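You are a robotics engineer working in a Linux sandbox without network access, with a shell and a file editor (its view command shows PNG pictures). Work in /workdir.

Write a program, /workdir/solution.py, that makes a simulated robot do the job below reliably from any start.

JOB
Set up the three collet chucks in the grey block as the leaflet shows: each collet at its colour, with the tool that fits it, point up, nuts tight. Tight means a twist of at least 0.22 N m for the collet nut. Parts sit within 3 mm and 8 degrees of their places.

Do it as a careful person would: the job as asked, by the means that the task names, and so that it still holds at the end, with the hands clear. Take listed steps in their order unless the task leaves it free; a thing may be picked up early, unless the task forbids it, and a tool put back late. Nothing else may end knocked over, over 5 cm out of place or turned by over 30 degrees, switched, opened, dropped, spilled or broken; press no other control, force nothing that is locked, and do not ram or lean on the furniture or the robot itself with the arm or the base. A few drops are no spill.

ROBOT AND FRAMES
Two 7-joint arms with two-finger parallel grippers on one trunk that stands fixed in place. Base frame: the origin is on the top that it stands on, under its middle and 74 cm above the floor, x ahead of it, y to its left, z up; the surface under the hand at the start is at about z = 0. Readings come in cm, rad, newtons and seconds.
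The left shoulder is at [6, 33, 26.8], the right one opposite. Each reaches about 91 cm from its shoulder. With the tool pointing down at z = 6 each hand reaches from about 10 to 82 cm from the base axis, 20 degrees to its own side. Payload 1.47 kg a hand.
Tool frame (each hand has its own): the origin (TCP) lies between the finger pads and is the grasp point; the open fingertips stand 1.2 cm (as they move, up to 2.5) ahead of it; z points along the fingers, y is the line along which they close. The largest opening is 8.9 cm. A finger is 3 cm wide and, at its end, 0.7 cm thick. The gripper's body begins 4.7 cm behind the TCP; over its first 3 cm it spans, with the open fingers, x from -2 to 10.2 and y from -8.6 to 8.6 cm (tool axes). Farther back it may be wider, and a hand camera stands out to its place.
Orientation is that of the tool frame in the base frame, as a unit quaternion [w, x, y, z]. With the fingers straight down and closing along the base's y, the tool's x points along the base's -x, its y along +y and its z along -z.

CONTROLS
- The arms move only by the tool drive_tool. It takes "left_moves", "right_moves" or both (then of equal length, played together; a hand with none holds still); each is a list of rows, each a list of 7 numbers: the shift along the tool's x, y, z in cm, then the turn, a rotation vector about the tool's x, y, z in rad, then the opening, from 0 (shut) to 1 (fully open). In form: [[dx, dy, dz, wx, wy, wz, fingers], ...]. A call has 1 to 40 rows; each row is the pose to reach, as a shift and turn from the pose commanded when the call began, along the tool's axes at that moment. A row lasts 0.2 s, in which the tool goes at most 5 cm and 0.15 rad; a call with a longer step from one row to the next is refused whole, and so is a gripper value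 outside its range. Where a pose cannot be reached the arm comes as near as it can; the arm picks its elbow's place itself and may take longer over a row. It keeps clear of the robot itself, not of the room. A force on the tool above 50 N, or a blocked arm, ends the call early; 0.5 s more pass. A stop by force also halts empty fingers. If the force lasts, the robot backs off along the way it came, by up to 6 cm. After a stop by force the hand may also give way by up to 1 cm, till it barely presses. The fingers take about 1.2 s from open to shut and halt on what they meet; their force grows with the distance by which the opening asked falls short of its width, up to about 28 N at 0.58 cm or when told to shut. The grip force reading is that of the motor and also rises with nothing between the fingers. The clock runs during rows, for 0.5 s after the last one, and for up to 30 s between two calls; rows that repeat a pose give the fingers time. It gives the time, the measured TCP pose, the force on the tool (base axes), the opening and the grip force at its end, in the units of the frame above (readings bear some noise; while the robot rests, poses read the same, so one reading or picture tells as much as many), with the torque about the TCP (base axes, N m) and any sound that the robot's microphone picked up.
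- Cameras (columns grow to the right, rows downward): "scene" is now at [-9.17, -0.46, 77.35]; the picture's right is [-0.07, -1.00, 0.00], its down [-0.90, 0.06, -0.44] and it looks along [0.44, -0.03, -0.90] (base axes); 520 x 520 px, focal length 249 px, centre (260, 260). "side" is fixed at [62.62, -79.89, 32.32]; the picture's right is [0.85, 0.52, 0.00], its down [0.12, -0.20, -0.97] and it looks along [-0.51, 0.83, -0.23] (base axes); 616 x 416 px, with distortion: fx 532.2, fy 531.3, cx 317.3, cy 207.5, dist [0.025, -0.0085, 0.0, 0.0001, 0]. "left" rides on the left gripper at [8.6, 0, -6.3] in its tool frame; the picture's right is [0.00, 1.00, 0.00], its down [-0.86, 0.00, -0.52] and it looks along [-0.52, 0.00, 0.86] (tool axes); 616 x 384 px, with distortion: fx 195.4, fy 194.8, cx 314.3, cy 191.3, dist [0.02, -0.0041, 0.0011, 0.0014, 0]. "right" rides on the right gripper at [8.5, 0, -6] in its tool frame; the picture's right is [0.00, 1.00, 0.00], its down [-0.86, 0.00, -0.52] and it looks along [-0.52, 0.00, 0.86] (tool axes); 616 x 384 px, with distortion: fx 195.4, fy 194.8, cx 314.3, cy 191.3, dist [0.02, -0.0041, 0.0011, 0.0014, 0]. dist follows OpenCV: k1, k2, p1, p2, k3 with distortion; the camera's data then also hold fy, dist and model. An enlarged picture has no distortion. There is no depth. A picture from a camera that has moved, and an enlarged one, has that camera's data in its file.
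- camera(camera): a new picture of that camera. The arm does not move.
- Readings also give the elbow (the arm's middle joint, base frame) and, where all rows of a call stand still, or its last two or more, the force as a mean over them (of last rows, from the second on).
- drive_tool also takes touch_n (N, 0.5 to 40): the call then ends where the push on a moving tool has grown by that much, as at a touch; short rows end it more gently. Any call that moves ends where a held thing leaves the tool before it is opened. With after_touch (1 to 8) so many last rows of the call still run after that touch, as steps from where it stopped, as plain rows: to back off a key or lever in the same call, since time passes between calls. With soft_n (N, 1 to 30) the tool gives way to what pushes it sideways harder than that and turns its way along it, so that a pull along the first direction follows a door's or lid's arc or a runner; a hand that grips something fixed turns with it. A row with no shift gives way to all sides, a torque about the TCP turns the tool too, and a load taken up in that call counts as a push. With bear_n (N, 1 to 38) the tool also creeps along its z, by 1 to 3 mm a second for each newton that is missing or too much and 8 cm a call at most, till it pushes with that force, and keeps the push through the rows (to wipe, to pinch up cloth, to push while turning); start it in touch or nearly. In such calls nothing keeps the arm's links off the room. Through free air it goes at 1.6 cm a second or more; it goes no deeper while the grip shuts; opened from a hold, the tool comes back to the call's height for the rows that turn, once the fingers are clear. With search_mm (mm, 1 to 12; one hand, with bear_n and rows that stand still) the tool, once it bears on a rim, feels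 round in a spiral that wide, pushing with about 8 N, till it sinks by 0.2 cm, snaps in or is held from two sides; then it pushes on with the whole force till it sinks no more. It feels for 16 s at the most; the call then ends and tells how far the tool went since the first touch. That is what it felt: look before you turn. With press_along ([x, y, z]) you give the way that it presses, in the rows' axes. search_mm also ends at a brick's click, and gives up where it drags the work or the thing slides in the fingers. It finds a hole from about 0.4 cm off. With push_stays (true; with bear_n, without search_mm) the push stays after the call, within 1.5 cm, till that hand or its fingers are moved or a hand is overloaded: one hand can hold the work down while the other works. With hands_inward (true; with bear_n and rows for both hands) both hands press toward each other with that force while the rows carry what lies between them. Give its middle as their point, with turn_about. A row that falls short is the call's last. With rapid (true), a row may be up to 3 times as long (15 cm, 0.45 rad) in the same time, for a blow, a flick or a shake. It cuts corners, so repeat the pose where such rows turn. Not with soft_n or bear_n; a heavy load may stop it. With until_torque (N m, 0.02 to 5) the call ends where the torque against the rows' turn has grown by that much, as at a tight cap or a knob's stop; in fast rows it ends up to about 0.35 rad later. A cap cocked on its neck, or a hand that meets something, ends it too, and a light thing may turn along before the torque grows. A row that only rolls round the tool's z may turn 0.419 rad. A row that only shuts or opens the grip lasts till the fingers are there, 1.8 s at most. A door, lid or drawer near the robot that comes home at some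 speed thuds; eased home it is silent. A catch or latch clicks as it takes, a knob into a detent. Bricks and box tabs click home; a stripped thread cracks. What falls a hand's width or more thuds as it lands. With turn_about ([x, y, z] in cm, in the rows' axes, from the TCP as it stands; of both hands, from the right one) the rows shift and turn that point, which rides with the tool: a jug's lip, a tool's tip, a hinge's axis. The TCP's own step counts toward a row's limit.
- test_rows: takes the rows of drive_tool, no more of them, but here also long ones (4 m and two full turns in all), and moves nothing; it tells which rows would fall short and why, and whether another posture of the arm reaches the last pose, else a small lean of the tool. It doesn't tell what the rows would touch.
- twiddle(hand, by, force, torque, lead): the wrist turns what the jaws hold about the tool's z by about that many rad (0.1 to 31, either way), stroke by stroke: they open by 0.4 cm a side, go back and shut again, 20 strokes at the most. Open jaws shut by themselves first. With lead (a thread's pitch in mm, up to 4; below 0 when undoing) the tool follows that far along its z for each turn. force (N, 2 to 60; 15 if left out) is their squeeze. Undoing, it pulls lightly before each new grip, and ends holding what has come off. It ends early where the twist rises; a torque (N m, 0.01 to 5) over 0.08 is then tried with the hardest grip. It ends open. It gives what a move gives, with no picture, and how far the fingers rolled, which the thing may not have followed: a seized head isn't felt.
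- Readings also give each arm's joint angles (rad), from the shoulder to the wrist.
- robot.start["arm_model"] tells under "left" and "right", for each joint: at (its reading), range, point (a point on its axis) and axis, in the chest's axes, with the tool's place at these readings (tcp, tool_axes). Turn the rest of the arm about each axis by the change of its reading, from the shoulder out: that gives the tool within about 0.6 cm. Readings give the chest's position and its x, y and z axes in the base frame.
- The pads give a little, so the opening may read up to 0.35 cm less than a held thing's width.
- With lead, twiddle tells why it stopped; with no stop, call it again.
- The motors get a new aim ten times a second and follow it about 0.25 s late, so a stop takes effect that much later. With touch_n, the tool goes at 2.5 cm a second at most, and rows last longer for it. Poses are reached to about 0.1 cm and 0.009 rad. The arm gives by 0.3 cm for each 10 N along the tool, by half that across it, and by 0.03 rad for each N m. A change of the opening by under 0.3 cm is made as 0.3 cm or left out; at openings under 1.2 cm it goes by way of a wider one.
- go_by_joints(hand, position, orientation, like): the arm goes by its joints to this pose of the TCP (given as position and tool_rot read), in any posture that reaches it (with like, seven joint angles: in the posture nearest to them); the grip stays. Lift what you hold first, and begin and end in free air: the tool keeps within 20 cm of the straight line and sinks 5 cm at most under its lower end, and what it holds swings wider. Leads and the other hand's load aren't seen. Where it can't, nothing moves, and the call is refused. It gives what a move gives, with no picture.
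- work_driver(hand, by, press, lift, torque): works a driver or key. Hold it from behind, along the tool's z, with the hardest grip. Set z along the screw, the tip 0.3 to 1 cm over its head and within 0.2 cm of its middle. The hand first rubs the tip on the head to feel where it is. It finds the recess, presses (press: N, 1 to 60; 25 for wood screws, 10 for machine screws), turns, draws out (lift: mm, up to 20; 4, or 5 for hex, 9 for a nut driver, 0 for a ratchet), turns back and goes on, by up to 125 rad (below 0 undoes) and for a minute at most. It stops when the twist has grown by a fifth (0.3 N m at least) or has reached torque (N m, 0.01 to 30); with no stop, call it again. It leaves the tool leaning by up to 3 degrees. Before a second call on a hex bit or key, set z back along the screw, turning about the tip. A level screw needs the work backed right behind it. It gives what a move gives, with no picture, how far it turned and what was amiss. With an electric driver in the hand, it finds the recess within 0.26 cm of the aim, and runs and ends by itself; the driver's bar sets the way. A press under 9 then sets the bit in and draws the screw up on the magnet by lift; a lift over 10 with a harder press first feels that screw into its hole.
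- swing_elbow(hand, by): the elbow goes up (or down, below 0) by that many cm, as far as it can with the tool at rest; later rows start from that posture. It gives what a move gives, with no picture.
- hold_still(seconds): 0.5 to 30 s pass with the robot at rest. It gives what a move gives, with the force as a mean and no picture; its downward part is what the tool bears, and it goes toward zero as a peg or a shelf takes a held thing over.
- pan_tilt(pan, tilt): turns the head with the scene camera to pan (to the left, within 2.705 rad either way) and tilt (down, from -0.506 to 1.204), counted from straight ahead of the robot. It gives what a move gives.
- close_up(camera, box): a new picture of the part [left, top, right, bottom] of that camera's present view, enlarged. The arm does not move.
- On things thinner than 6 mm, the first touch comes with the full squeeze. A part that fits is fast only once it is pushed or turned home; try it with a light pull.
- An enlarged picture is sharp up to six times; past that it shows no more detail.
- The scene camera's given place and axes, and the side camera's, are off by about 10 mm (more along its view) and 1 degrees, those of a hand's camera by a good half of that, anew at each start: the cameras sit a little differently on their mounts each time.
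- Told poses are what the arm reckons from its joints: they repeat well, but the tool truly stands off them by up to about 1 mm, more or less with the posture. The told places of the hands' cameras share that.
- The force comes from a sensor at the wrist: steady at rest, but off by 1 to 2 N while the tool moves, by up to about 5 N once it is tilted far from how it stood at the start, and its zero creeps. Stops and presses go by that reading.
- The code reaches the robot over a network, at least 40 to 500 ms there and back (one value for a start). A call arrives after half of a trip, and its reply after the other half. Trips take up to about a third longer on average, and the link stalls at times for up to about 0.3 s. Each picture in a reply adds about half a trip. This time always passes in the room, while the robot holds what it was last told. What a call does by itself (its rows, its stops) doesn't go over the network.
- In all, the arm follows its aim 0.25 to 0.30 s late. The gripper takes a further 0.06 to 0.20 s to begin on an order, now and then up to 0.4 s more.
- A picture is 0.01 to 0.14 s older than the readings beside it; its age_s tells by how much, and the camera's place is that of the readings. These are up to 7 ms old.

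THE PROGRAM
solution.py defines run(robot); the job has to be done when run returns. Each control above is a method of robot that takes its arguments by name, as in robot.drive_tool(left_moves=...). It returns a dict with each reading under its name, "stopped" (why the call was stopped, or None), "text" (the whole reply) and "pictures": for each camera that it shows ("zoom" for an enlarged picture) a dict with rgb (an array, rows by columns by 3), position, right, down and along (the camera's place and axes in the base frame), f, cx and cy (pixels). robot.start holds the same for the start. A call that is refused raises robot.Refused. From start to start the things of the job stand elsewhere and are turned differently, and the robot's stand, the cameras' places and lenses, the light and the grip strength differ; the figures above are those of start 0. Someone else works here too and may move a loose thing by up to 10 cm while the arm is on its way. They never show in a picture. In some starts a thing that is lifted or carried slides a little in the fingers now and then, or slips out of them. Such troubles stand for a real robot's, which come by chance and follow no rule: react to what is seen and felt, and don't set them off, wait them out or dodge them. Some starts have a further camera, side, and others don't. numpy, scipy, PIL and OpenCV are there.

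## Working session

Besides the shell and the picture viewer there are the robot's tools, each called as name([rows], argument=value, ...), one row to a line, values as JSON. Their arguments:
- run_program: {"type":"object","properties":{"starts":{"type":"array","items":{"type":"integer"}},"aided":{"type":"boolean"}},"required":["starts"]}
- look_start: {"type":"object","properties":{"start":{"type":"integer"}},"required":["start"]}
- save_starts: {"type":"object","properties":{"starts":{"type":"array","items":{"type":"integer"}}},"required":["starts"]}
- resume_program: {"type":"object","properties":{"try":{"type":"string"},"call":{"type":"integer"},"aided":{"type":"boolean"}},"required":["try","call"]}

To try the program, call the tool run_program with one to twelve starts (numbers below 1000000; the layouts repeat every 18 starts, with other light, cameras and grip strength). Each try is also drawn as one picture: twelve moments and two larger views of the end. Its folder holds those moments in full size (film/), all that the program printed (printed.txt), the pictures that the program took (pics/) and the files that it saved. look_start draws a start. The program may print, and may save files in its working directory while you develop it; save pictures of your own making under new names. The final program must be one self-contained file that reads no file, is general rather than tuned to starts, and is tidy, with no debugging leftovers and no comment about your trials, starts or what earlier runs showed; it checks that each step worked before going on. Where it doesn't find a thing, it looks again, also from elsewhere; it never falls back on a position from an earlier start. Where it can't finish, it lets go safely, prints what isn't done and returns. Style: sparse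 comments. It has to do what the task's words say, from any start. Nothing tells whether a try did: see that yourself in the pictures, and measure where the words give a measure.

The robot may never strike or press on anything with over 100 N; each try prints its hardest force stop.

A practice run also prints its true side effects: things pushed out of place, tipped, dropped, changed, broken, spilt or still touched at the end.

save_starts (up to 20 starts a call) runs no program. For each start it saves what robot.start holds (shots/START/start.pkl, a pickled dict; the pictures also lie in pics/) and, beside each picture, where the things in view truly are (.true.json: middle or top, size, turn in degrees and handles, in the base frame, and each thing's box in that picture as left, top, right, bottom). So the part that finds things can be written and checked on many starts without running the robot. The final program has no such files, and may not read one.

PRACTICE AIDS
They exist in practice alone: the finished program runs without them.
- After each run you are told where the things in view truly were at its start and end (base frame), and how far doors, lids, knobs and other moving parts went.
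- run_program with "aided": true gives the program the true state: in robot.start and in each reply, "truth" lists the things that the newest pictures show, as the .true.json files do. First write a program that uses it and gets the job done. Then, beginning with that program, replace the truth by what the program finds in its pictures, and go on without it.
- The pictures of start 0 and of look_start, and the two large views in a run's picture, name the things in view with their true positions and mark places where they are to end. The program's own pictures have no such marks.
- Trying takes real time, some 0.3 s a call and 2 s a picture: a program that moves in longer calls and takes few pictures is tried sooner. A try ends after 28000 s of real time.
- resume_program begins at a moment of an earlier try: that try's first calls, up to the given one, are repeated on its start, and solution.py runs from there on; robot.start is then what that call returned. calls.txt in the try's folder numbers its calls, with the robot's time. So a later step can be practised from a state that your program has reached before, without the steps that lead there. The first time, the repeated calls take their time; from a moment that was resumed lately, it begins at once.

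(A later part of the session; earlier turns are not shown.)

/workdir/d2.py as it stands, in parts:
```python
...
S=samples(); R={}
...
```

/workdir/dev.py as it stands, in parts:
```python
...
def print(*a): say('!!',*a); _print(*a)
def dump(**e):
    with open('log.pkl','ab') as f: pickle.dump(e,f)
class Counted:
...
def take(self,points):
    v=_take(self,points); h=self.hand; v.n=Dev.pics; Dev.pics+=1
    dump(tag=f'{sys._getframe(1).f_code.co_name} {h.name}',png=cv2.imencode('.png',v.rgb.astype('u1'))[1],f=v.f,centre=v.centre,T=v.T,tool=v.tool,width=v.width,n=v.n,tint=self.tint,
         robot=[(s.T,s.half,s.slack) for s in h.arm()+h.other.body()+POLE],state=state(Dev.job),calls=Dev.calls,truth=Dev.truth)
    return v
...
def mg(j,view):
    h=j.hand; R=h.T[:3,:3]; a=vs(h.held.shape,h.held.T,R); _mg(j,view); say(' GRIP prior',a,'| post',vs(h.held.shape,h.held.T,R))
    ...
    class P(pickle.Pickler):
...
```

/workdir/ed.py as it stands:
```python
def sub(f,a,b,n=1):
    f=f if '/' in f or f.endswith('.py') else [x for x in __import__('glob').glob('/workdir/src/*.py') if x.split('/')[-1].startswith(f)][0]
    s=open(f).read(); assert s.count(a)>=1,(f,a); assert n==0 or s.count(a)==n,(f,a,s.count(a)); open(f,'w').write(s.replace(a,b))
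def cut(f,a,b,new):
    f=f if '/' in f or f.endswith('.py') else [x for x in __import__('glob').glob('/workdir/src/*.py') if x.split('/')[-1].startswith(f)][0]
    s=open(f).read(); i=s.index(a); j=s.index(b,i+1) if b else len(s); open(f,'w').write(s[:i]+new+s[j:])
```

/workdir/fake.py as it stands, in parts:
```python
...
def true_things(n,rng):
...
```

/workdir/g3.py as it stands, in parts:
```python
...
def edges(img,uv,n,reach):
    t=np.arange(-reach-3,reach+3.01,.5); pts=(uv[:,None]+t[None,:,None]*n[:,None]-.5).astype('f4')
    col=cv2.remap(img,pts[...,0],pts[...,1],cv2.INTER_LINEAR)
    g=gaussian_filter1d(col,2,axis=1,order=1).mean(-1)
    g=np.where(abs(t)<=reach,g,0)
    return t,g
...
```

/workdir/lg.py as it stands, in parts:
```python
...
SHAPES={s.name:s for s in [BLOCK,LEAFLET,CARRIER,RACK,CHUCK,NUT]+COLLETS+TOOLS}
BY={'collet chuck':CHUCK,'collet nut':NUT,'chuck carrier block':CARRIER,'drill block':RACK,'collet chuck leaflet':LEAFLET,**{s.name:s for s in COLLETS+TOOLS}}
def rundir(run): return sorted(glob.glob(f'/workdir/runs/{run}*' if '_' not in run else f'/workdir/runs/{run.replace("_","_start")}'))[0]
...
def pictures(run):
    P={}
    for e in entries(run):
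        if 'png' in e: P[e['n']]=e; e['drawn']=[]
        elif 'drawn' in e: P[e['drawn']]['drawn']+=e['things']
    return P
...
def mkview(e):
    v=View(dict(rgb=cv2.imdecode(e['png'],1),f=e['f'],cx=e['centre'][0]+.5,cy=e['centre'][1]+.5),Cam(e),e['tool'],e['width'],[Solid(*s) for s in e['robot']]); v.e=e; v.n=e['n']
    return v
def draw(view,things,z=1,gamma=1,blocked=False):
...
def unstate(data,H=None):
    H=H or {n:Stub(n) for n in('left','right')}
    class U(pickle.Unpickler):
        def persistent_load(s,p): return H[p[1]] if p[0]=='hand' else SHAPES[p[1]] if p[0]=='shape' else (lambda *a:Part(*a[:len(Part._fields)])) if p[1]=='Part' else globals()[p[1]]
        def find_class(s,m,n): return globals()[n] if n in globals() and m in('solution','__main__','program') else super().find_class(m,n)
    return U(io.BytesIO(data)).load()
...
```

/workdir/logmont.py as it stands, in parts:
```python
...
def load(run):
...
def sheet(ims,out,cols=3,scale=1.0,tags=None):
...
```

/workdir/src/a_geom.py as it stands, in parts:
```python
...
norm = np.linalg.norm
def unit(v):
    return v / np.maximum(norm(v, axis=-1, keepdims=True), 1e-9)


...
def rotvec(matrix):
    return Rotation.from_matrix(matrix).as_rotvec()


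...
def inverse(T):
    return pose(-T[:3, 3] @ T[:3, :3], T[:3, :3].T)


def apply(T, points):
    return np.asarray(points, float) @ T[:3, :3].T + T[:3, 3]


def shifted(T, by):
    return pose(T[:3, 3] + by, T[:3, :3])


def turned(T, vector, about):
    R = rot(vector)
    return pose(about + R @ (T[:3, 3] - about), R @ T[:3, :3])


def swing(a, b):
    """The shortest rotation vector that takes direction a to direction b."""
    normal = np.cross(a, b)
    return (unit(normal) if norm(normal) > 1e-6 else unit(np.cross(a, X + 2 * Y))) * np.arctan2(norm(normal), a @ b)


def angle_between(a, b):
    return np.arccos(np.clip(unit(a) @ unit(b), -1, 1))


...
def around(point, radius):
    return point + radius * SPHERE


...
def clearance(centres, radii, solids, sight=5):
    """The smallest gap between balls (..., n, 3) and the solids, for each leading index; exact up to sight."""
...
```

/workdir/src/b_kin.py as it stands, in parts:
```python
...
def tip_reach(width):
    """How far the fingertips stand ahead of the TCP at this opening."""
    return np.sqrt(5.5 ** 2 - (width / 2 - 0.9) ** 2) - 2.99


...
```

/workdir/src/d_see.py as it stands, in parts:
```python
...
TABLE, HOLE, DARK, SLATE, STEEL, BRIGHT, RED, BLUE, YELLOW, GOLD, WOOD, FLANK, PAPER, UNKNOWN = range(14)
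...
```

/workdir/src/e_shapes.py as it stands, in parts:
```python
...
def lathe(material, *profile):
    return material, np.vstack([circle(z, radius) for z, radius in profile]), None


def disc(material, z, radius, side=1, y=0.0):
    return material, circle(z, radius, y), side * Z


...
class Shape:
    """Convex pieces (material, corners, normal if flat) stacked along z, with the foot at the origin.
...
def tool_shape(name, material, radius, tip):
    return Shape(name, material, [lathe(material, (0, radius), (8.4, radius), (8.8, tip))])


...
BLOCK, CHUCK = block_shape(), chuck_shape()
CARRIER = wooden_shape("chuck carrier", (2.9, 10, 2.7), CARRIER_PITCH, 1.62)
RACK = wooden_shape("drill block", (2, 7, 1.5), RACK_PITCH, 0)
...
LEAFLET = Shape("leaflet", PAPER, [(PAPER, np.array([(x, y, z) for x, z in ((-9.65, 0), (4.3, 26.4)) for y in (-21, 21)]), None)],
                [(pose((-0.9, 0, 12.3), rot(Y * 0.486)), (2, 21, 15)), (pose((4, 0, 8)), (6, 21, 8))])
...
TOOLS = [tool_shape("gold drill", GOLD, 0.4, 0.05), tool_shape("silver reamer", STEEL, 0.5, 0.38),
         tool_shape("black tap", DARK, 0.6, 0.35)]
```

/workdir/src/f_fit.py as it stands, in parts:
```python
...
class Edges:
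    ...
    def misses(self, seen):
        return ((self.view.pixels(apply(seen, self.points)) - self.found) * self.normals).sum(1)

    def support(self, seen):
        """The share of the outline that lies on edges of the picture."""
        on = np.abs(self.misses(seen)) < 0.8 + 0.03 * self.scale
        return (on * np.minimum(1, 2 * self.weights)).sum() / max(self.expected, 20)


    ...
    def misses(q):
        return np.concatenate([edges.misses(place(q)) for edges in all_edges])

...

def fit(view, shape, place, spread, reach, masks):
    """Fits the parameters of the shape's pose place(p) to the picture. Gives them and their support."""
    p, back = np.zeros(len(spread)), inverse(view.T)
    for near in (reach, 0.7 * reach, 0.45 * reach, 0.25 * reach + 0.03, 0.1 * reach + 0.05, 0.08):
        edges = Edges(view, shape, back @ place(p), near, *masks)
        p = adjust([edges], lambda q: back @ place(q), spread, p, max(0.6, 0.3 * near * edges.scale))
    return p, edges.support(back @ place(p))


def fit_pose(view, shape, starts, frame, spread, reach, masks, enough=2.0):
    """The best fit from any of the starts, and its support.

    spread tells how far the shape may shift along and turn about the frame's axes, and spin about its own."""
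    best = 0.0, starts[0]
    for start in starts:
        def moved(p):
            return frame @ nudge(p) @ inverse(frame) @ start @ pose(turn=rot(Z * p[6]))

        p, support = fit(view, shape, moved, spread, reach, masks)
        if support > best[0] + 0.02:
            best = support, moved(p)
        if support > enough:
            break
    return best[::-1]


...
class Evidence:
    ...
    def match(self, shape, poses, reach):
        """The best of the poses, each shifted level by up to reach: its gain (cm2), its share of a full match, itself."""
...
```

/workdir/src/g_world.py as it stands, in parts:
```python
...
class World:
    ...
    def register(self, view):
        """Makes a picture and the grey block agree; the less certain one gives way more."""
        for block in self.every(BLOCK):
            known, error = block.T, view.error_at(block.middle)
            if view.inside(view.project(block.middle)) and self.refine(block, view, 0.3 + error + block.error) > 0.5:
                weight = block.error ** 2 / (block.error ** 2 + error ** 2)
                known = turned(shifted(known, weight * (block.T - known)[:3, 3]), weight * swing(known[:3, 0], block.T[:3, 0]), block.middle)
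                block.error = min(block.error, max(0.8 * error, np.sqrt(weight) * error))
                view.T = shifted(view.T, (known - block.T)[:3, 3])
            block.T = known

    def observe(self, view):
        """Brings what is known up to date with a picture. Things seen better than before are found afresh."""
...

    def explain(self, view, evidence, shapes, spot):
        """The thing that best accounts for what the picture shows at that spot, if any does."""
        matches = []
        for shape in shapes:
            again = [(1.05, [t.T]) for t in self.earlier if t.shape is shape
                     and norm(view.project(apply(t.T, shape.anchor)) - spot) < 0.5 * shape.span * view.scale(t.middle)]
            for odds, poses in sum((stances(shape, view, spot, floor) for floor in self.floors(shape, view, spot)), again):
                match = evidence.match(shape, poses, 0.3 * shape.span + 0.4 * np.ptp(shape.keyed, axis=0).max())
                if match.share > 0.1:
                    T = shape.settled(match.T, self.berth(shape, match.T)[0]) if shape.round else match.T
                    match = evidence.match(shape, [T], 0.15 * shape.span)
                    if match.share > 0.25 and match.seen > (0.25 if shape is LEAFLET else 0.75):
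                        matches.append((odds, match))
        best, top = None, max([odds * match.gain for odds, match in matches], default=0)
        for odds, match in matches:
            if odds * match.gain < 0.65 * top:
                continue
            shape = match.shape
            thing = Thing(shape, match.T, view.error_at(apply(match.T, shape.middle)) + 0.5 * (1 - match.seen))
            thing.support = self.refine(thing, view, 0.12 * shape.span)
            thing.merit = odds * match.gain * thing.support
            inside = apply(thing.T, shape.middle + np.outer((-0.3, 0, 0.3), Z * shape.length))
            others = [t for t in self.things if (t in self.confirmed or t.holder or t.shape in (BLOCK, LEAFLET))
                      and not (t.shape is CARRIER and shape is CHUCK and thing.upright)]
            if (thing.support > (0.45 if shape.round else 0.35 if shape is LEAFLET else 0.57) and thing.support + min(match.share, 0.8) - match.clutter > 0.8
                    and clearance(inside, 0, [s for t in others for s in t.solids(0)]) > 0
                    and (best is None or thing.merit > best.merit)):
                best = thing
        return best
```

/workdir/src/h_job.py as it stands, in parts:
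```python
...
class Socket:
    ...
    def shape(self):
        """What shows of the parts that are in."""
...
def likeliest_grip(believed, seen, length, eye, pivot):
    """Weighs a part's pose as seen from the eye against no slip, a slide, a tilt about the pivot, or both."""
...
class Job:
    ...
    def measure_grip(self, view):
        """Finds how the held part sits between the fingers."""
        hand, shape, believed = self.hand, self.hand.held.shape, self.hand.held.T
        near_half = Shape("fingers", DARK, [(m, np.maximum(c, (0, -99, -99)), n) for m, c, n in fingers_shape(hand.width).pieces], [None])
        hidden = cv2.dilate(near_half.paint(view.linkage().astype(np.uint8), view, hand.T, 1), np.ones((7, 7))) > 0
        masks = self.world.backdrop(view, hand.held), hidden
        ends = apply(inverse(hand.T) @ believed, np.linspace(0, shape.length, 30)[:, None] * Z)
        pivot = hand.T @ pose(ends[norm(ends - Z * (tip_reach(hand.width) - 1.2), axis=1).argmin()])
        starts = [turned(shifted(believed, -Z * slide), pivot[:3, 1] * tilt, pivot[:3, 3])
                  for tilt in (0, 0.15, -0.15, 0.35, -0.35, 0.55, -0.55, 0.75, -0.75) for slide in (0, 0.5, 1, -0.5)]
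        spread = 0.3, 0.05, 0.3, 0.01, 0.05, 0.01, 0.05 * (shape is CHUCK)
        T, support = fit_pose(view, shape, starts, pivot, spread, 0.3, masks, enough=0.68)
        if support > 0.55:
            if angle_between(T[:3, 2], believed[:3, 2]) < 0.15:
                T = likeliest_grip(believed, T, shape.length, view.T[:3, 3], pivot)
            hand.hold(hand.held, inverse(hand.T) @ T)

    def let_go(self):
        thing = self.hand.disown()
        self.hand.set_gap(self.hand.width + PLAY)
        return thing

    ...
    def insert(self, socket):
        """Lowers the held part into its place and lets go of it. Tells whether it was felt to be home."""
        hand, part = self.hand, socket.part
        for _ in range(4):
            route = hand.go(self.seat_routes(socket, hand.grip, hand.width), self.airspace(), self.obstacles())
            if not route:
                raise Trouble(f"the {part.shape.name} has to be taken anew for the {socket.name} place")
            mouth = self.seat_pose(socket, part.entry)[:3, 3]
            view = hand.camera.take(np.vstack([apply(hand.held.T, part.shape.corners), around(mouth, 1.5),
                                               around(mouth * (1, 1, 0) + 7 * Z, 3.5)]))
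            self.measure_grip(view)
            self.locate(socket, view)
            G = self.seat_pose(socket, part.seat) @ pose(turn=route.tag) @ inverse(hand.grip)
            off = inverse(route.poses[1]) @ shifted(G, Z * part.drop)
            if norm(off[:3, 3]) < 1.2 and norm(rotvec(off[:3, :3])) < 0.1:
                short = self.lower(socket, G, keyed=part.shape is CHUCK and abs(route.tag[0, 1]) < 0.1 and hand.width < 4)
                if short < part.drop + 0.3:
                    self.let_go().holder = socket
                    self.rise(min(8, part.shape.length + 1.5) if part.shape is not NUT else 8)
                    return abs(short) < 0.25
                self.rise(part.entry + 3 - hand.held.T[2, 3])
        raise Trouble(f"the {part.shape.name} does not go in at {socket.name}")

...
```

View /workdir/v/a.png

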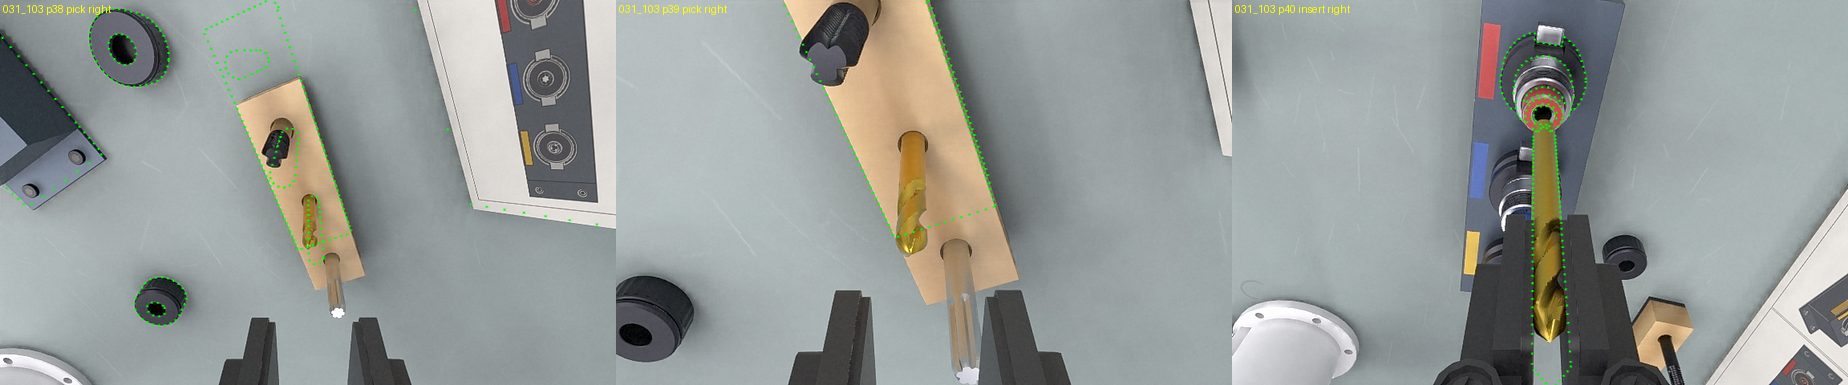

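```bash
cd /workdir; cat > rk.py <<'E'
from lg import *
# rack/carrier estimates that were off in observe results
for d in sorted(glob.glob('runs/031_*')):
    run=d[5:].replace('start',''); P=pictures(run); tr={t.shape:t for t in __import__('fake').true_things(int(run[4:])%18,np.random.default_rng(0))} if 0 else None
    import json
    T={}
    for f in glob.glob(f'shots/{int(run[4:])%18}/pics/*.true.json'):
        for t in json.load(open(f))['things']: T[t['name']]=t
    for e in P.values():
        for t in e['truth'] or []: T.setdefault(t['name'],t)
    for name,key in (('drill block','drill block'),('chuck carrier','chuck carrier block')):
        last=None; out=[]
        for n,e in P.items():
            for s,M in e['drawn']:
                if s==name and (last is None or norm(M-last)>1e-6):
                    last=M; err=norm((M[:3,3]-T[key]['centre'])[:2]); out.append(f"p{n}:{err:.1f}" if err>.35 else '.')
        print(run,name[:5],' '.join(out))
E
python3 rk.py
```

```text
031_100 drill p4:0.5 . . . .
031_100 chuck p6:0.5 .
031_101 drill . . . . .
031_101 chuck . .
031_102 drill . . p47:0.6 p48:0.7 p51:0.7 p52:0.4 p53:0.6 . .
031_102 chuck p4:0.4 .
031_103 drill . p38:3.8 p39:3.6 . . . p57:0.4
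031_103 chuck . . .
031_104 drill . . . . .
031_104 chuck . .
031_105 drill . . . . p44:0.4 .
031_105 chuck . .
031_106 drill . . . . p50:0.6 .
031_106 chuck .
031_107 drill . . . . .
031_107 chuck .
031_108 drill p4:0.5 . . . . .
031_108 chuck p4:0.4 . .
031_109 drill . . . . . .
031_109 chuck p10:0.5 p12:0.4 .
031_110 drill . . p38:0.5 . . .
031_110 chuck . .
031_111 drill p5:0.4 . . . . . .
031_111 chuck .
```

```bash
cd /workdir; cat dbg.py; python3 dbg.py "031_103:38:drill block" 2>&1 | cut -c1-200 | tail -20
```

```text
from lg import *
import lg
def debug(run,n,names):
    e=pictures(run)[n]; v=mkview(e); W=unstate(e['state'])[0]['world']
    m0,r0,s0=Evidence.match,World.refine,Evidence.spots
    def m(s,shape,poses,reach):
        r=m0(s,shape,poses,reach)
        if shape.name in names and r.share>.05: print('  match',shape.name,len(poses),r.T[:3,3],'up %.1f gain %.1f share %.2f seen %.2f clut %.2f'%(r.T[2,2],r.gain,r.share,r.seen,r.clutter))
        return r
    def rf(w,t,views,reach):
        r=r0(w,t,views,reach)
        if t.shape.name in names: print('  refine',t.shape.name,t.T[:3,3],'sup %.2f'%r); out.append((t.shape,t.T))
        return r
    def sp(s,shape,c,l):
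        r=s0(s,shape,c,l)
        if any(SHAPES[x].key==shape.key for x in names): print('spots',shape.name,np.round(r).tolist())
        return r
    out=[]; Evidence.match,World.refine,Evidence.spots=m,rf,sp
    print('==',run,n); W.observe(v); Evidence.match,World.refine,Evidence.spots=m0,r0,s0
    print('missing',[s.name for s in W.due if W.missing(s)])
    return draw(v,out,blocked=True)
if __name__=='__main__':
    sheet([debug(r,int(n),x.replace('_',' ').split(',')) for r,n,x in (a.split(':') for a in sys.argv[1:])],'v/a.png',3)
== 031_103 38
  match drill block 1 [ 42.13 -28.23   0.  ] up 1.0 gain 51.2 share 0.98 seen 1.00 clut 0.04
spots chuck carrier [[296.0, 164.0], [339.0, 274.0], [274.0, 54.0], [142.0, 32.0]]
  match drill block 1 [ 42.13 -28.23   0.  ] up 1.0 gain 51.2 share 0.98 seen 1.00 clut 0.04
  match drill block 1 [ 42.13 -28.23   0.  ] up 1.0 gain 51.8 share 1.00 seen 1.00 clut 0.04
  match drill block 30 [ 42.13 -28.57  -0.  ] up 1.0 gain 46.5 share 0.89 seen 1.00 clut 0.04
  match drill block 1 [ 42.04 -28.2   -0.  ] up 1.0 gain 49.7 share 0.98 seen 1.00 clut 0.08
  refine drill block [ 42.13 -28.16   0.  ] sup 0.99
  refine drill block [ 42.13 -28.16  -0.  ] sup 0.99
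  match drill block 30 [ 42.38 -26.67   0.  ] up 1.0 gain 46.6 share 0.92 seen 1.00 clut 0.28
  match drill block 1 [ 42.14 -28.15   0.  ] up 1.0 gain 43.5 share 0.82 seen 1.00 clut 0.07
  refine drill block [ 42.13 -28.16   0.  ] sup 0.99
  match drill block 30 [ 42.34 -27.81  -0.  ] up 1.0 gain 44.0 share 0.83 seen 1.00 clut 0.13
  match drill block 1 [ 42.06 -28.3   -0.  ] up 1.0 gain 48.3 share 0.93 seen 1.00 clut 0.06
  refine drill block [ 42.13 -28.16  -0.  ] sup 0.99
  match drill block 30 [ 42.68 -23.75   0.  ] up 1.0 gain 18.9 share 0.31 seen 1.00 clut 0.18
  match drill block 1 [ 42.67 -25.32   0.  ] up 1.0 gain 20.2 share 0.35 seen 1.00 clut 0.11
  refine drill block [ 42.77 -24.41   0.  ] sup 0.62
missing []
```

```bash
cd /workdir; python3 - <<'E'
from ed import *
g='src/g_world.py'
cut(g,'''            inside = apply(thing.T, shape.middle + np.outer''','''        return best
''','''            least = 0.45 if shape.round else 0.35 if shape is LEAFLET else 0.57
            plain = thing.support > least and thing.support + min(match.share, 0.8) - match.clutter > 0.8
            if plain and self.has_room(thing) and (best is None or thing.merit > best.merit):
                best = thing
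''')
sub(g,'''    def explain(self, view''','''    def has_room(self, thing):
        """Tells whether a thing can be there, given those that are sure; chucks and tools may stand in their stands."""
        def nested(a, b):
            return a.upright and (a.shape is CHUCK and b.shape is CARRIER or a.shape in self.in_rack and b.shape is RACK)

        sure = [t for t in self.things if t in self.confirmed or t.holder or t.shape in (BLOCK, LEAFLET)]
        solids = [solid for t in sure if not (nested(t, thing) or nested(thing, t)) for solid in t.solids(0)]
        return clearance(thing.middle + np.outer((-0.3, 0, 0.3), thing.axis * thing.shape.length), 0, solids) > 0

    def explain(self, view''')
cut(g,'''                known = turned(shifted(known, weight''','''            block.T = known''','''                turn, eye = swing(known[:3, 0], block.T[:3, 0]), view.T[:3, 3]
                known = turned(shifted(known, weight * (block.T - known)[:3, 3]), weight * turn, block.middle)
                block.error = min(block.error, max(0.8 * error, np.sqrt(weight) * error))
                view.T = turned(view.T, swing(unit(block.middle - eye), unit(apply(known, BLOCK.middle) - eye)), eye)
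''')
E
cat > rp.py <<'E'
# replay observe on logged pictures, compare rack/carrier/others with truth
from lg import *
import json
def truths(run,P):
    T={}
    for f in glob.glob(f'shots/{int(run[4:])%18}/pics/*.true.json'):
        for t in json.load(open(f))['things']:
            if 'block' in t['name']: T[t['name']]=t
    for e in P.values():
        for t in e['truth'] or []:
            if 'block' in t['name']: T.setdefault(t['name'],t)
    return T
errs=[]
for run in sys.argv[1:]:
    P=pictures(run); T=truths(run,P); out=[]
    for n,e in P.items():
        if e['tag'].startswith('pick') and n+1 in P and P[n+1]['tag'].startswith('pick'):
            job=unstate(e['state'])[0]; W=job['world']; v=mkview(e); before=list(W.things); W.observe(v)
            for t in W.things:
                if t in before or t.shape is LEAFLET or t.holder: continue
                c=[x for x in list(T.values())+(e['truth'] or []) if BY.get(x['name']) is t.shape]
                if c:
                    d=min(norm((x['centre']-t.middle)[:2]) for x in c); errs.append((t.shape.round,d,t.error))
                    if d>.35: out.append(f'p{n}:{t.shape.name}:{d:.2f}/{t.error:.2f}')
    print(run,*out)
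errs=np.array(errs)
for k in 0,1: print(k,(errs[:,0]==k).sum(),np.percentile(errs[errs[:,0]==k,1],[50,90,100]))
E
(python3 rp.py 031_10{0,1,2,3,4,5} > /tmp/a.txt &) ; python3 rp.py 031_1{06,07,08,09,10,11}; sleep 8; cat /tmp/a.txt
```

```text
031_106
031_107
031_108
031_109
031_110
031_111
0 20 [0.16 0.32 0.32]
1 76 [0.13 0.21 0.25]
```

```bash
cd /workdir; cat /tmp/a.txt; cat > mg.py <<'E'
# measure_grip replay with made-up slips: python3 mg.py RUNS
from lg import *
class H:
    def hold(s,t,g): t.T=s.T@g
res=[]
for run in sys.argv[1:]:
    P=pictures(run); rng=np.random.default_rng(int(run[4:]))
    for n,e in P.items():
        if not e['tag'].startswith('insert'): continue
        job,hs=unstate(e['state']); held,grip,_=hs[e['tag'].split()[1]][2]; sh=held.shape
        c=[t for t in e['truth'] if BY.get(t['name']) is sh]; t=min(c,key=lambda t:norm(t['centre']-held.middle),default=None)
        if not t or t['tilt']>1 or norm(t['centre']-held.middle)>.3 or held.T[2,2]<.9995: continue
        true=shifted(held.T,t['centre']-held.middle); prior=held.T; v=mkview(e)
        h=H(); h.T=e['tool']; h.width=e['width']; h.held=held; j=Job.__new__(Job); j.hand=h; j.world=job['world']
        ends=apply(inverse(h.T)@prior,np.linspace(0,sh.length,30)[:,None]*Z); pv=apply(h.T,ends[norm(ends-Z*(tip_reach(h.width)-1.2),axis=1).argmin()])
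        for kind in range(3):
            slide,tilt=[(0,0),(rng.uniform(.3,1.1),rng.normal(0,.02)),(rng.uniform(0,.7),rng.choice([-1,1])*rng.uniform(.05,.25))][kind]
            held.T=turned(shifted(prior,Z*slide),h.T[:3,1]*tilt,pv); t0=time.time(); j.measure_grip(v)
            d=(held.T-true)[:3,3]; res.append((sh.name.split()[-1],kind,norm(d[:2]),abs(d[2]),np.degrees(angle_between(held.T[:3,2],true[:3,2])),time.time()-t0,f'{run}:{n}'))
pickle.dump(res,open(f'/tmp/mg_{sys.argv[1]}.pkl','wb'))
E
cat > mgs.sh <<'E'
rm -f /tmp/mg_*.pkl; python3 mg.py 031_10{0,1,2,3,4,5} & python3 mg.py 031_1{06,07,08,09,10,11}; wait
python3 - <<'F'
import pickle,glob,numpy as np
R=sum((pickle.load(open(f,'rb')) for f in glob.glob('/tmp/mg_*.pkl')),[])
for name in ('chuck','collet','tool','nut'):
    for k in range(3):
        r=[x for x in R if (x[0]==name or name=='tool' and x[0] in('drill','reamer','tap')) and x[1]==k]; a=np.array([x[2:6] for x in r])
        print(name,k,len(r),'xy',np.percentile(a[:,0],[50,90,100]).round(2),'z',np.percentile(a[:,1],[50,90,100]).round(2),'deg',np.percentile(a[:,2],[50,90,100]).round(1),'t %.1f'%a[:,3].mean(),max(r,key=lambda x:x[2])[6])
F
E
bash mgs.sh
```

```text
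031_100 p50:nut:0.41/0.26
031_101
031_102 p30:blue collet:0.38/0.29 p53:drill block:0.39/0.16 p53:nut:0.37/0.23
031_103
031_104
031_105
0 20 [0.12 0.28 0.39]
1 80 [0.12 0.28 0.41]
chuck 0 38 xy [0.08 0.13 0.17] z [0.04 0.1  0.2 ] deg [0.1 0.2 0.2] t 0.0 031_111:18
chuck 1 38 xy [0.13 0.35 3.97] z [0.13 0.54 2.35] deg [ 0.6  2.2 37.8] t 0.1 031_109:19
chuck 2 38 xy [0.15 0.91 3.5 ] z [0.18 0.38 2.61] deg [ 0.9  7.3 35.9] t 0.1 031_109:19
collet 0 37 xy [0.07 0.15 0.26] z [0.02 0.07 0.13] deg [0.  0.1 0.1] t 0.1 031_100:36
collet 1 37 xy [0.09 0.2  0.6 ] z [0.06 0.24 0.79] deg [0.7 2.2 3.4] t 0.1 031_102:40
collet 2 37 xy [0.17 0.45 0.58] z [0.08 0.22 0.46] deg [ 3.   8.1 11.3] t 0.1 031_109:31
tool 0 36 xy [0.08 0.18 0.21] z [0.05 0.1  0.2 ] deg [0.1 0.2 0.2] t 0.0 031_108:36
tool 1 36 xy [0.16 0.33 1.07] z [0.23 0.6  1.04] deg [1.  3.5 5.8] t 0.0 031_106:55
tool 2 36 xy [0.37 0.95 1.08] z [0.24 0.63 1.7 ] deg [ 3.   8.3 13.7] t 0.0 031_110:44
nut 0 35 xy [0.06 0.13 0.19] z [0.02 0.06 0.08] deg [0. 0. 0.] t 0.0 031_110:61
nut 1 35 xy [0.08 0.15 0.19] z [0.02 0.07 0.11] deg [0.9 1.8 2.8] t 0.0 031_108:48
nut 2 35 xy [0.13 0.29 0.36] z [0.09 0.27 0.38] deg [3.1 7.7 9.1] t 0.0 031_106:65
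```

```bash
cd /workdir; python3 - <<'E'
from ed import *
sub('f_','''    def support(self, seen):
        """The share of the outline that lies on edges of the picture."""
        on = np.abs(self.misses(seen)) < 0.8 + 0.03 * self.scale
        return (on * np.minimum(1, 2 * self.weights)).sum() / max(self.expected, 20)
''','''    def support(self, seen, even=False):
        """The share of the outline that lies on edges of the picture; if even, short ends count as much as long sides."""
        on = (np.abs(self.misses(seen)) < 0.8 + 0.03 * self.scale) * np.minimum(1, 2 * self.weights)
        if not even:
            return on.sum() / max(self.expected, 20)
        sides = np.round(np.arctan2(*self.normals.T) * 2 / np.pi).astype(int) % 4
        return (np.bincount(sides, on, 4) / np.maximum(np.bincount(sides, minlength=4), 4)).mean()
''')
sub('f_','''Gives them and their support."""''','''Gives them and their support."""''')
sub('f_','def fit(view, shape, place, spread, reach, masks):','def fit(view, shape, place, spread, reach, masks, even=False):')
sub('f_','return p, edges.support(back @ place(p))','return p, edges.support(back @ place(p), even)')
sub('f_','masks, enough=2.0):','masks, enough=2.0, even=False):')
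sub('f_','fit(view, shape, moved, spread, reach, masks)','fit(view, shape, moved, spread, reach, masks, even)')
E
cat > mg2.py <<'E'
from lg import *
import lg
_fp=fit_pose; S={}
def fp(view,shape,starts,frame,spread,reach,masks,**k):
    T,s=_fp(view,shape,starts[:1],frame,spread,reach,masks); T2,s2=_fp(view,shape,starts[:1],frame,spread,reach,masks,even=True)
    S.setdefault(shape.name.split()[-1],[]).append((round(s2,2),round(s,2),cur)); return T,s
lg.fit_pose=fp
class H:
    def hold(s,t,g): t.T=s.T@g
for run in ['031_%d'%k for k in range(100,112)]:
    for n,e in pictures(run).items():
        if not e['tag'].startswith('insert'): continue
        job,hs=unstate(e['state']); held,grip,_=hs[e['tag'].split()[1]][2]; cur=f'{run[4:]}:{n}'
        h=H(); h.T=e['tool']; h.width=e['width']; h.held=held; j=Job.__new__(Job); j.hand=h; j.world=job['world']; j.measure_grip(mkview(e))
for k,v in S.items(): print(k,np.percentile([x[0] for x in v],[10,50,90]),[(float(a),float(b),c) for a,b,c in sorted(v)[:4]])
E
python3 mg2.py; python3 lg.py 031_106:55 031_110:44 031_109:19,31 031_102:40 031_108:44 cols=3 gamma=0.7
```

```text
chuck [0.75 0.83 0.91] [(0.69, 0.7, '102:18'), (0.7, 0.71, '106:25'), (0.72, 0.73, '109:19'), (0.73, 0.73, '100:21')]
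collet [0.71 0.86 0.97] [(0.53, 0.53, '111:38'), (0.58, 0.59, '111:39'), (0.63, 0.66, '107:38'), (0.71, 0.72, '100:40')]
drill [0.7  0.86 1.  ] [(0.46, 0.86, '103:40'), (0.7, 0.81, '103:50'), (0.71, 0.92, '103:42'), (0.74, 0.98, '101:50')]
reamer [0.73 0.92 0.97] [(0.72, 0.76, '100:48'), (0.72, 0.93, '105:42'), (0.79, 0.74, '111:48'), (0.81, 0.85, '109:43')]
tap [0.78 0.88 0.92] [(0.77, 0.71, '106:55'), (0.78, 0.8, '109:47'), (0.82, 0.86, '107:50'), (0.85, 0.87, '100:52')]
nut [0.8  0.92 0.98] [(0.53, 0.5, '107:69'), (0.7, 0.69, '100:58'), (0.78, 0.93, '106:59'), (0.79, 0.8, '106:65')]
```

View /workdir/v/a.png

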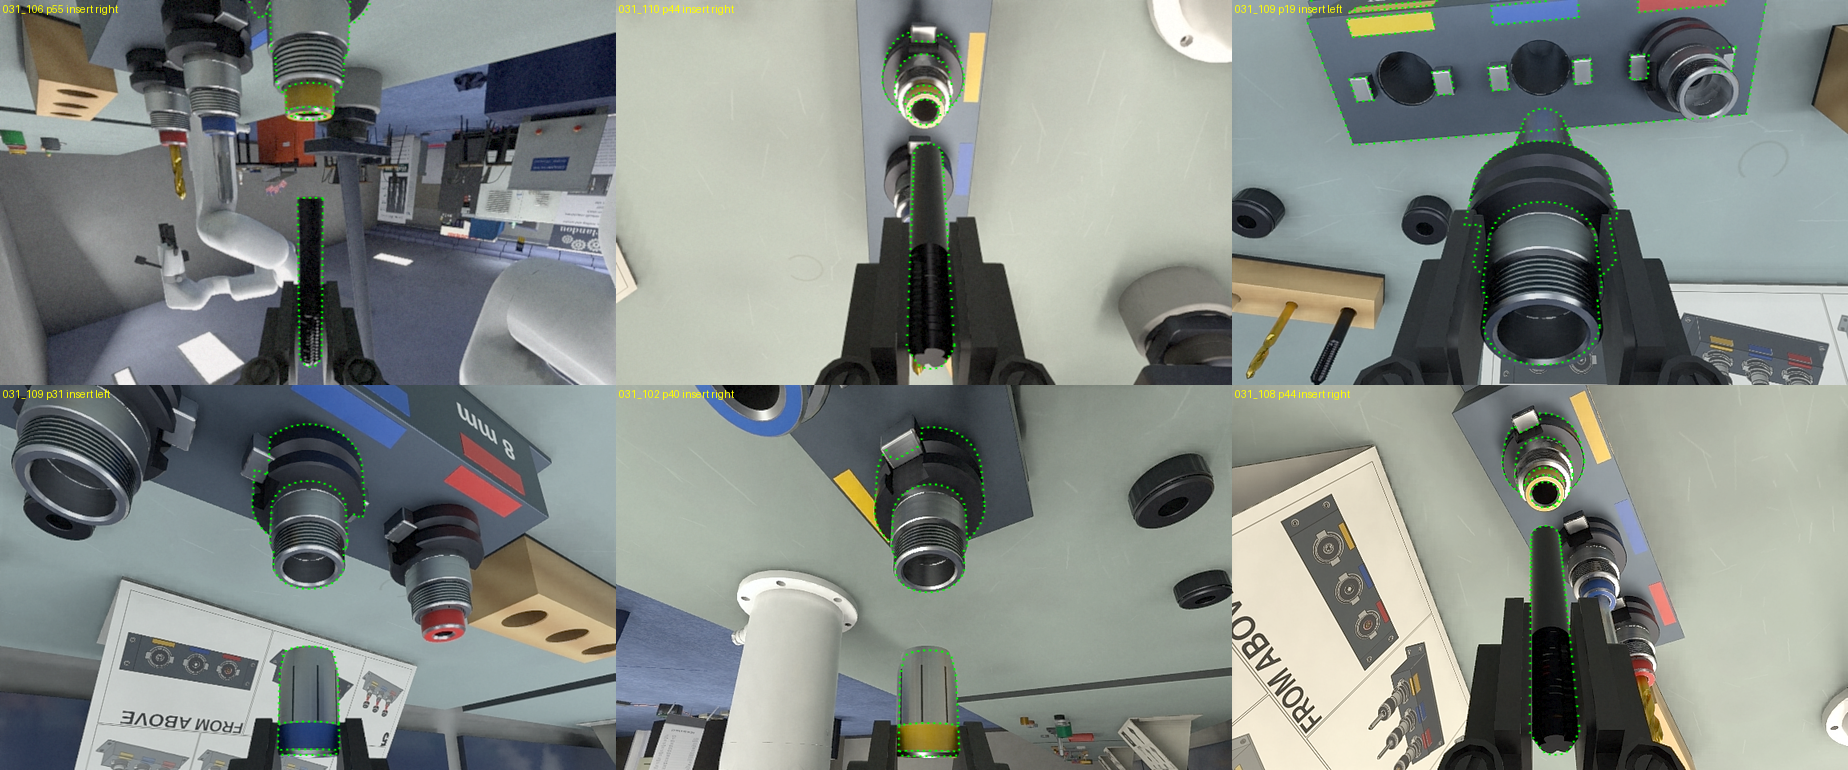

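```bash
cd /workdir; python3 - <<'E'
from ed import *
cut('h_','''        starts = [turned(shifted(believed, -Z * slide)''','''    def let_go''','''        slips = itertools.product((0, 0.45, 0.9, 1.35, -0.45), (0, *np.outer((0.1, 0.2, 0.33, 0.5, 0.7), (1, -1)).ravel()))
        starts = [turned(shifted(believed, -Z * slide), pivot[:3, 1] * tilt, pivot[:3, 3])
                  for slide, tilt in sorted(slips, key=lambda slip: abs(slip[0] - 0.2) + 5 * abs(slip[1]))]
        spread = 0.15, 0.05, 0.3, 0.01, 0.05, 0.01, 0.05 * (shape is CHUCK)
        T, support = fit_pose(view, shape, starts, pivot, spread, 0.3, masks, enough=0.8, even=True)
        tilt = angle_between(T[:3, 2], believed[:3, 2])
        if support > 0.55 + 0.3 * tilt:
            if tilt < 0.3:
                T = likeliest_grip(believed, T, shape.length, view.T[:3, 3], pivot)
            hand.hold(hand.held, inverse(hand.T) @ T)

''')
sub('f_','''    for start in starts:
        def moved(p):''','''    for rank, start in enumerate(starts):
        def moved(p):''')
sub('f_','if support > best[0] + 0.02:','if support > best[0] + 0.02 + 0.002 * rank:')
sub('f_','"""The best fit from any of the starts, and its support.','"""The best fit from any of the starts (the likeliest first), and its support.')
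E
bash mgs.sh
```

```text
chuck 0 38 xy [0.09 0.14 0.69] z [0.04 0.11 0.17] deg [0.1 0.2 4.9] t 0.5 031_104:30
chuck 1 38 xy [0.11 0.26 0.35] z [0.09 0.22 0.53] deg [0.4 1.4 2.6] t 0.5 031_100:12
chuck 2 38 xy [0.11 0.31 0.98] z [0.12 0.26 0.36] deg [0.5 1.8 7.4] t 0.6 031_105:13
collet 0 37 xy [0.07 0.15 0.26] z [0.02 0.07 0.13] deg [0.  0.1 0.1] t 0.4 031_100:36
collet 1 37 xy [0.09 0.19 0.26] z [0.06 0.18 0.36] deg [0.7 1.8 3.4] t 0.4 031_107:27
collet 2 37 xy [0.18 0.42 0.58] z [0.06 0.17 0.5 ] deg [ 3.   8.4 11.3] t 0.5 031_109:31
tool 0 36 xy [0.09 0.2  0.35] z [0.06 0.1  0.44] deg [0.1 0.2 4.2] t 0.1 031_105:42
tool 1 36 xy [0.09 0.27 1.02] z [0.14 0.3  0.63] deg [0.9 2.4 5.5] t 0.1 031_106:55
tool 2 36 xy [0.2  0.46 1.01] z [0.17 0.41 0.63] deg [1.7 5.1 9.1] t 0.1 031_110:40
nut 0 35 xy [0.06 0.13 0.19] z [0.02 0.06 0.08] deg [0. 0. 0.] t 0.1 031_110:61
nut 1 35 xy [0.08 0.15 0.19] z [0.02 0.07 0.11] deg [0.9 1.8 2.8] t 0.1 031_108:48
nut 2 35 xy [0.19 0.31 0.45] z [0.06 0.15 0.25] deg [ 5.1 10.6 13.8] t 0.1 031_111:62
```

```bash
cd /workdir; python3 - <<'E'
from ed import *
sub('h_','''        T, support = fit_pose(view, shape, starts, pivot, spread, 0.3, masks, enough=0.8, even=True)
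''','''        T, support = fit_pose(view, shape, starts[:1], pivot, spread, 0.3, masks, even=True)
        if support < 0.8:
            slipped = fit_pose(view, shape, starts[1:], pivot, spread, 0.3, masks, enough=0.8, even=True)
            T, support = slipped if slipped[1] > support + 0.1 else (T, support)
''')
sub('h_','''            view = hand.camera.take(np.vstack([apply(hand.held.T, part.shape.corners), around(mouth, 1.5),''','''            view = hand.camera.take(np.vstack([apply(hand.held.T, part.shape.corners + 0.5 * Z), around(mouth, 1.5),''')
E
bash mgs.sh; grep -h SEARCH runs/0[23]*/say.txt | grep -o "touch: [^]]*]" | tr '\n' ' '
```

```text
chuck 0 38 xy [0.09 0.14 0.69] z [0.04 0.11 0.17] deg [0.1 0.2 4.9] t 0.4 031_104:30
chuck 1 38 xy [0.11 0.26 0.35] z [0.09 0.22 0.53] deg [0.4 1.4 2.6] t 0.5 031_100:12
chuck 2 38 xy [0.13 0.75 1.19] z [0.12 0.25 0.3 ] deg [0.5 5.6 9. ] t 0.6 031_105:22
collet 0 37 xy [0.07 0.15 0.26] z [0.02 0.07 0.13] deg [0.  0.1 0.1] t 0.4 031_100:36
collet 1 37 xy [0.09 0.19 0.26] z [0.06 0.18 0.36] deg [0.7 1.8 3.4] t 0.4 031_107:27
collet 2 37 xy [0.2  0.52 0.58] z [0.06 0.18 0.5 ] deg [ 3.7  9.3 11.3] t 0.5 031_110:28
tool 0 36 xy [0.09 0.19 0.35] z [0.06 0.11 0.44] deg [0.1 0.2 4.2] t 0.1 031_105:42
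tool 1 36 xy [0.09 0.27 1.02] z [0.14 0.3  0.63] deg [0.9 2.4 5.5] t 0.1 031_106:55
tool 2 36 xy [0.2  0.43 1.01] z [0.17 0.41 0.63] deg [1.7 4.8 9.1] t 0.1 031_110:40
nut 0 35 xy [0.06 0.13 0.19] z [0.02 0.06 0.08] deg [0. 0. 0.] t 0.1 031_110:61
nut 1 35 xy [0.08 0.15 0.19] z [0.02 0.07 0.11] deg [0.9 1.8 2.8] t 0.1 031_108:48
nut 2 35 xy [0.19 0.31 0.45] z [0.06 0.15 0.25] deg [ 5.1 10.6 13.8] t 0.1 031_111:62
touch: [-0.17, -0.02, -1.24] touch: [-0.24, -0.11, -0.05] touch: [0.06, -0.17, -0.57] touch: [1.17, -0.51, -5.14] touch: [-0.18, 0.32, -0.02] touch: [-0.03, 0.14, -0.15] 
```

```bash
cd /workdir; cat > mg3.py <<'E'
from lg import *
import lg
_fp=fit_pose; out=[]
def fp(view,shape,starts,frame,*a,**k):
    T,s=_fp(view,shape,starts,frame,*a,**k); D=inverse(frame)@T@inverse(B)@frame
    print(len(starts),'%.2f'%s,'foot',(T-B)[:3,3]@frame[:3,:3],'deg',np.degrees(rotvec(D[:3,:3])).round(1)); out.append(draw(view,[(shape,T)],gamma=.6)); return T,s
lg.fit_pose=fp
class H:
    def hold(s,t,g): t.T=s.T@g
for a in sys.argv[1:]:
    run,n=a.split(':'); e=pictures(run)[int(n)]; job,hs=unstate(e['state']); held,grip,_=hs[e['tag'].split()[1]][2]; B=held.T; print(a,held.shape.name)
    h=H(); h.T=e['tool']; h.width=e['width']; h.held=held; j=Job.__new__(Job); j.hand=h; j.world=job['world']; j.measure_grip(mkview(e))
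sheet(out,'v/a.png',2)
E
python3 mg3.py 031_104:30 031_105:42; grep " p30 " runs/031_start104/say.txt | cut -c1-190 | head -5;  grep " p42 " runs/031_start105/say.txt | cut -c1-190 | head -3
```

```text
031_104:30 chuck
1 0.71 foot [ 0.27 -0.01  0.28] deg [-0.4  4.6  2. ]
54 0.82 foot [ 0.44 -0.01  0.41] deg [-0.4  6.9  1.8]
031_105:42 silver reamer
1 0.74 foot [ 0.06 -0.01 -0.16] deg [0.2 1.8 0. ]
54 0.90 foot [-0.31 -0.01  0.47] deg [ 0.2 -4.2 -0. ]
[145 p30 355s]  fit chuck sup 0.74 foot [ 26.75 -17.59  12.07] d [ 0.01 -0.05 -0.01] deg [0.3 0.4 0.9]
[145 p30 355s]  GRIP prior true-est [-0.05  0.04  0.05] tilt 0/0.1 yaw -0.0 | post true-est [-0.05  0.04  0.07] tilt 0/0.1 yaw 0.3
[145 p30 355s]  fit grey block sup 0.90 foot [26.81 -9.99 -0.  ] d [-0.05  0.05  0.  ] deg [0.  0.  0.1]
[146 p30 364s]  feel False tcp [ 27.13 -17.53  10.36] foot [ 26.92 -17.54   0.71] F [3.4, -1.9, -3.2] w 3.08
[173 p42 397s]  fit silver reamer sup 0.93 foot [26.96 -4.97 14.87] d [ 0.05 -0.01 -0.14] deg [0.3 2.3 0. ]
[173 p42 397s]  GRIP prior true-est [0.03 0.05 0.03] tilt 0/0.1 | post true-est [0.05 0.05 0.14] tilt 0/0.1
[173 p42 398s]  fit stack sup 0.85 foot [26.92 -4.87 -0.  ] d [0.   0.06 0.  ] deg [ 0.  0. -0.]
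```

View /workdir/v/a.png

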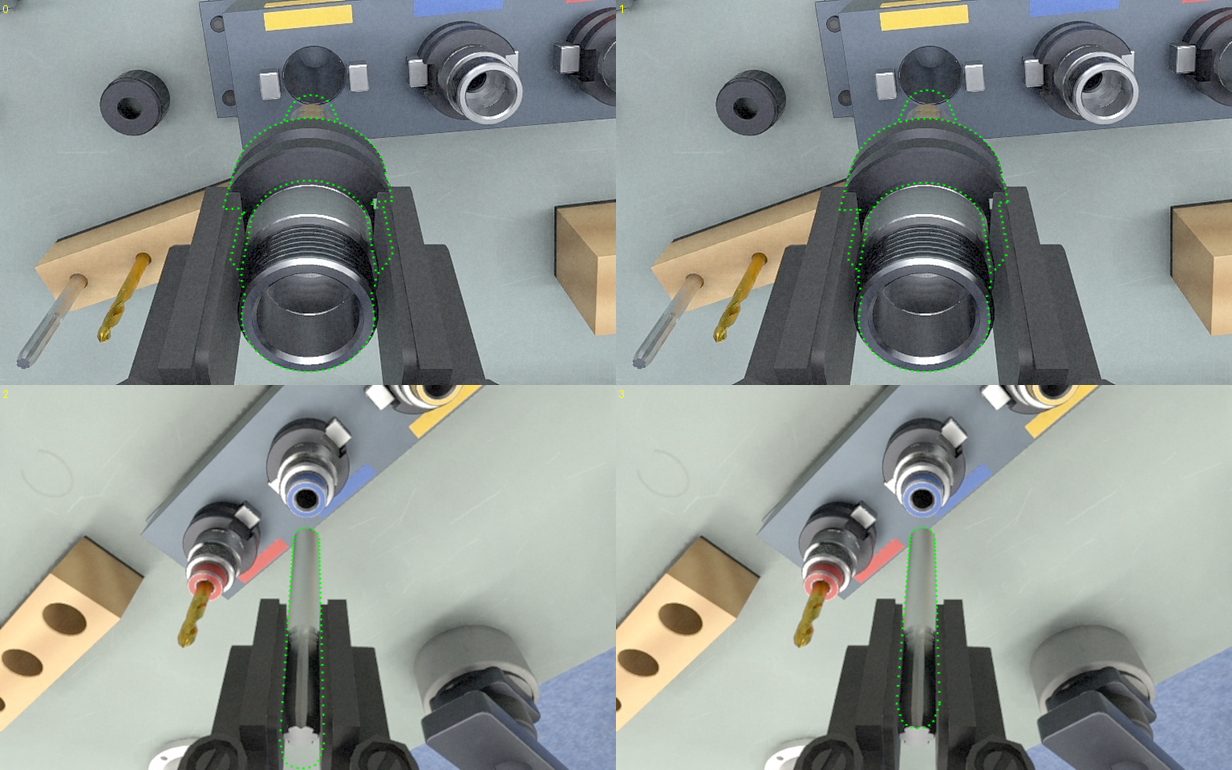

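```bash
cd /workdir; python3 - <<'E'
from ed import *
sub('e_','''    return Shape(name, material, [lathe(material, (0, radius), (8.4, radius), (8.8, tip))])''','''    face = [disc(BRIGHT, 8.8, tip)] * (material == STEEL)
    return Shape(name, material, [lathe(material, (0, radius), (8.4, radius), (8.8, tip)), *face])''')
sub('h_','''        spread = 0.15, 0.05, 0.3, 0.01, 0.05, 0.01, 0.05 * (shape is CHUCK)
        T, support = fit_pose(view, shape, starts[:1], pivot, spread, 0.3, masks, even=True)
        if support < 0.8:
            slipped = fit_pose(view, shape, starts[1:], pivot, spread, 0.3, masks, enough=0.8, even=True)
            T, support = slipped if slipped[1] > support + 0.1 else (T, support)
''','''        slender = shape in TOOLS
        spread = 0.15 if slender else 0.3, 0.05, 0.3, 0.01, 0.05, 0.01, 0.05 * (shape is CHUCK)
        T, support = fit_pose(view, shape, starts[:1], pivot, spread, 0.3, masks, even=slender)
        if support < 0.8:
            slipped = fit_pose(view, shape, starts[1:], pivot, spread, 0.3, masks, enough=0.8, even=slender)
            T, support = slipped if slipped[1] > support + 0.08 else (T, support)
''')
E
bash mgs.sh
```

```text
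chuck 0 38 xy [0.09 0.14 1.87] z [0.04 0.11 0.33] deg [ 0.1  0.2 13.3] t 0.5 031_104:30
chuck 1 38 xy [0.12 0.35 1.6 ] z [0.1  0.56 1.74] deg [ 0.5  2.2 17.1] t 0.5 031_104:30
chuck 2 38 xy [0.13 0.51 1.19] z [0.12 0.26 0.43] deg [0.7 4.  9. ] t 0.6 031_105:22
collet 0 37 xy [0.07 0.15 0.25] z [0.04 0.08 0.13] deg [0.  0.1 0.1] t 0.4 031_100:36
collet 1 37 xy [0.09 0.2  0.59] z [0.07 0.19 0.36] deg [0.7 2.2 3.4] t 0.4 031_102:40
collet 2 37 xy [0.19 0.4  0.53] z [0.09 0.19 0.46] deg [ 3.3  8.  10.5] t 0.4 031_104:34
tool 0 36 xy [0.08 0.19 0.22] z [0.06 0.1  0.2 ] deg [0.1 0.2 0.2] t 0.1 031_108:36
tool 1 36 xy [0.09 0.27 1.02] z [0.14 0.3  0.63] deg [0.9 2.4 5.5] t 0.2 031_106:55
tool 2 36 xy [0.19 0.45 0.81] z [0.13 0.41 0.63] deg [1.3 4.5 6.1] t 0.2 031_108:40
nut 0 35 xy [0.06 0.13 0.19] z [0.02 0.06 0.08] deg [0. 0. 0.] t 0.0 031_110:61
nut 1 35 xy [0.08 0.15 0.19] z [0.02 0.08 1.66] deg [0.9 1.8 2.8] t 0.1 031_108:48
nut 2 35 xy [0.2  0.31 0.45] z [0.06 0.15 0.25] deg [ 5.1 10.6 13.8] t 0.1 031_111:62
```

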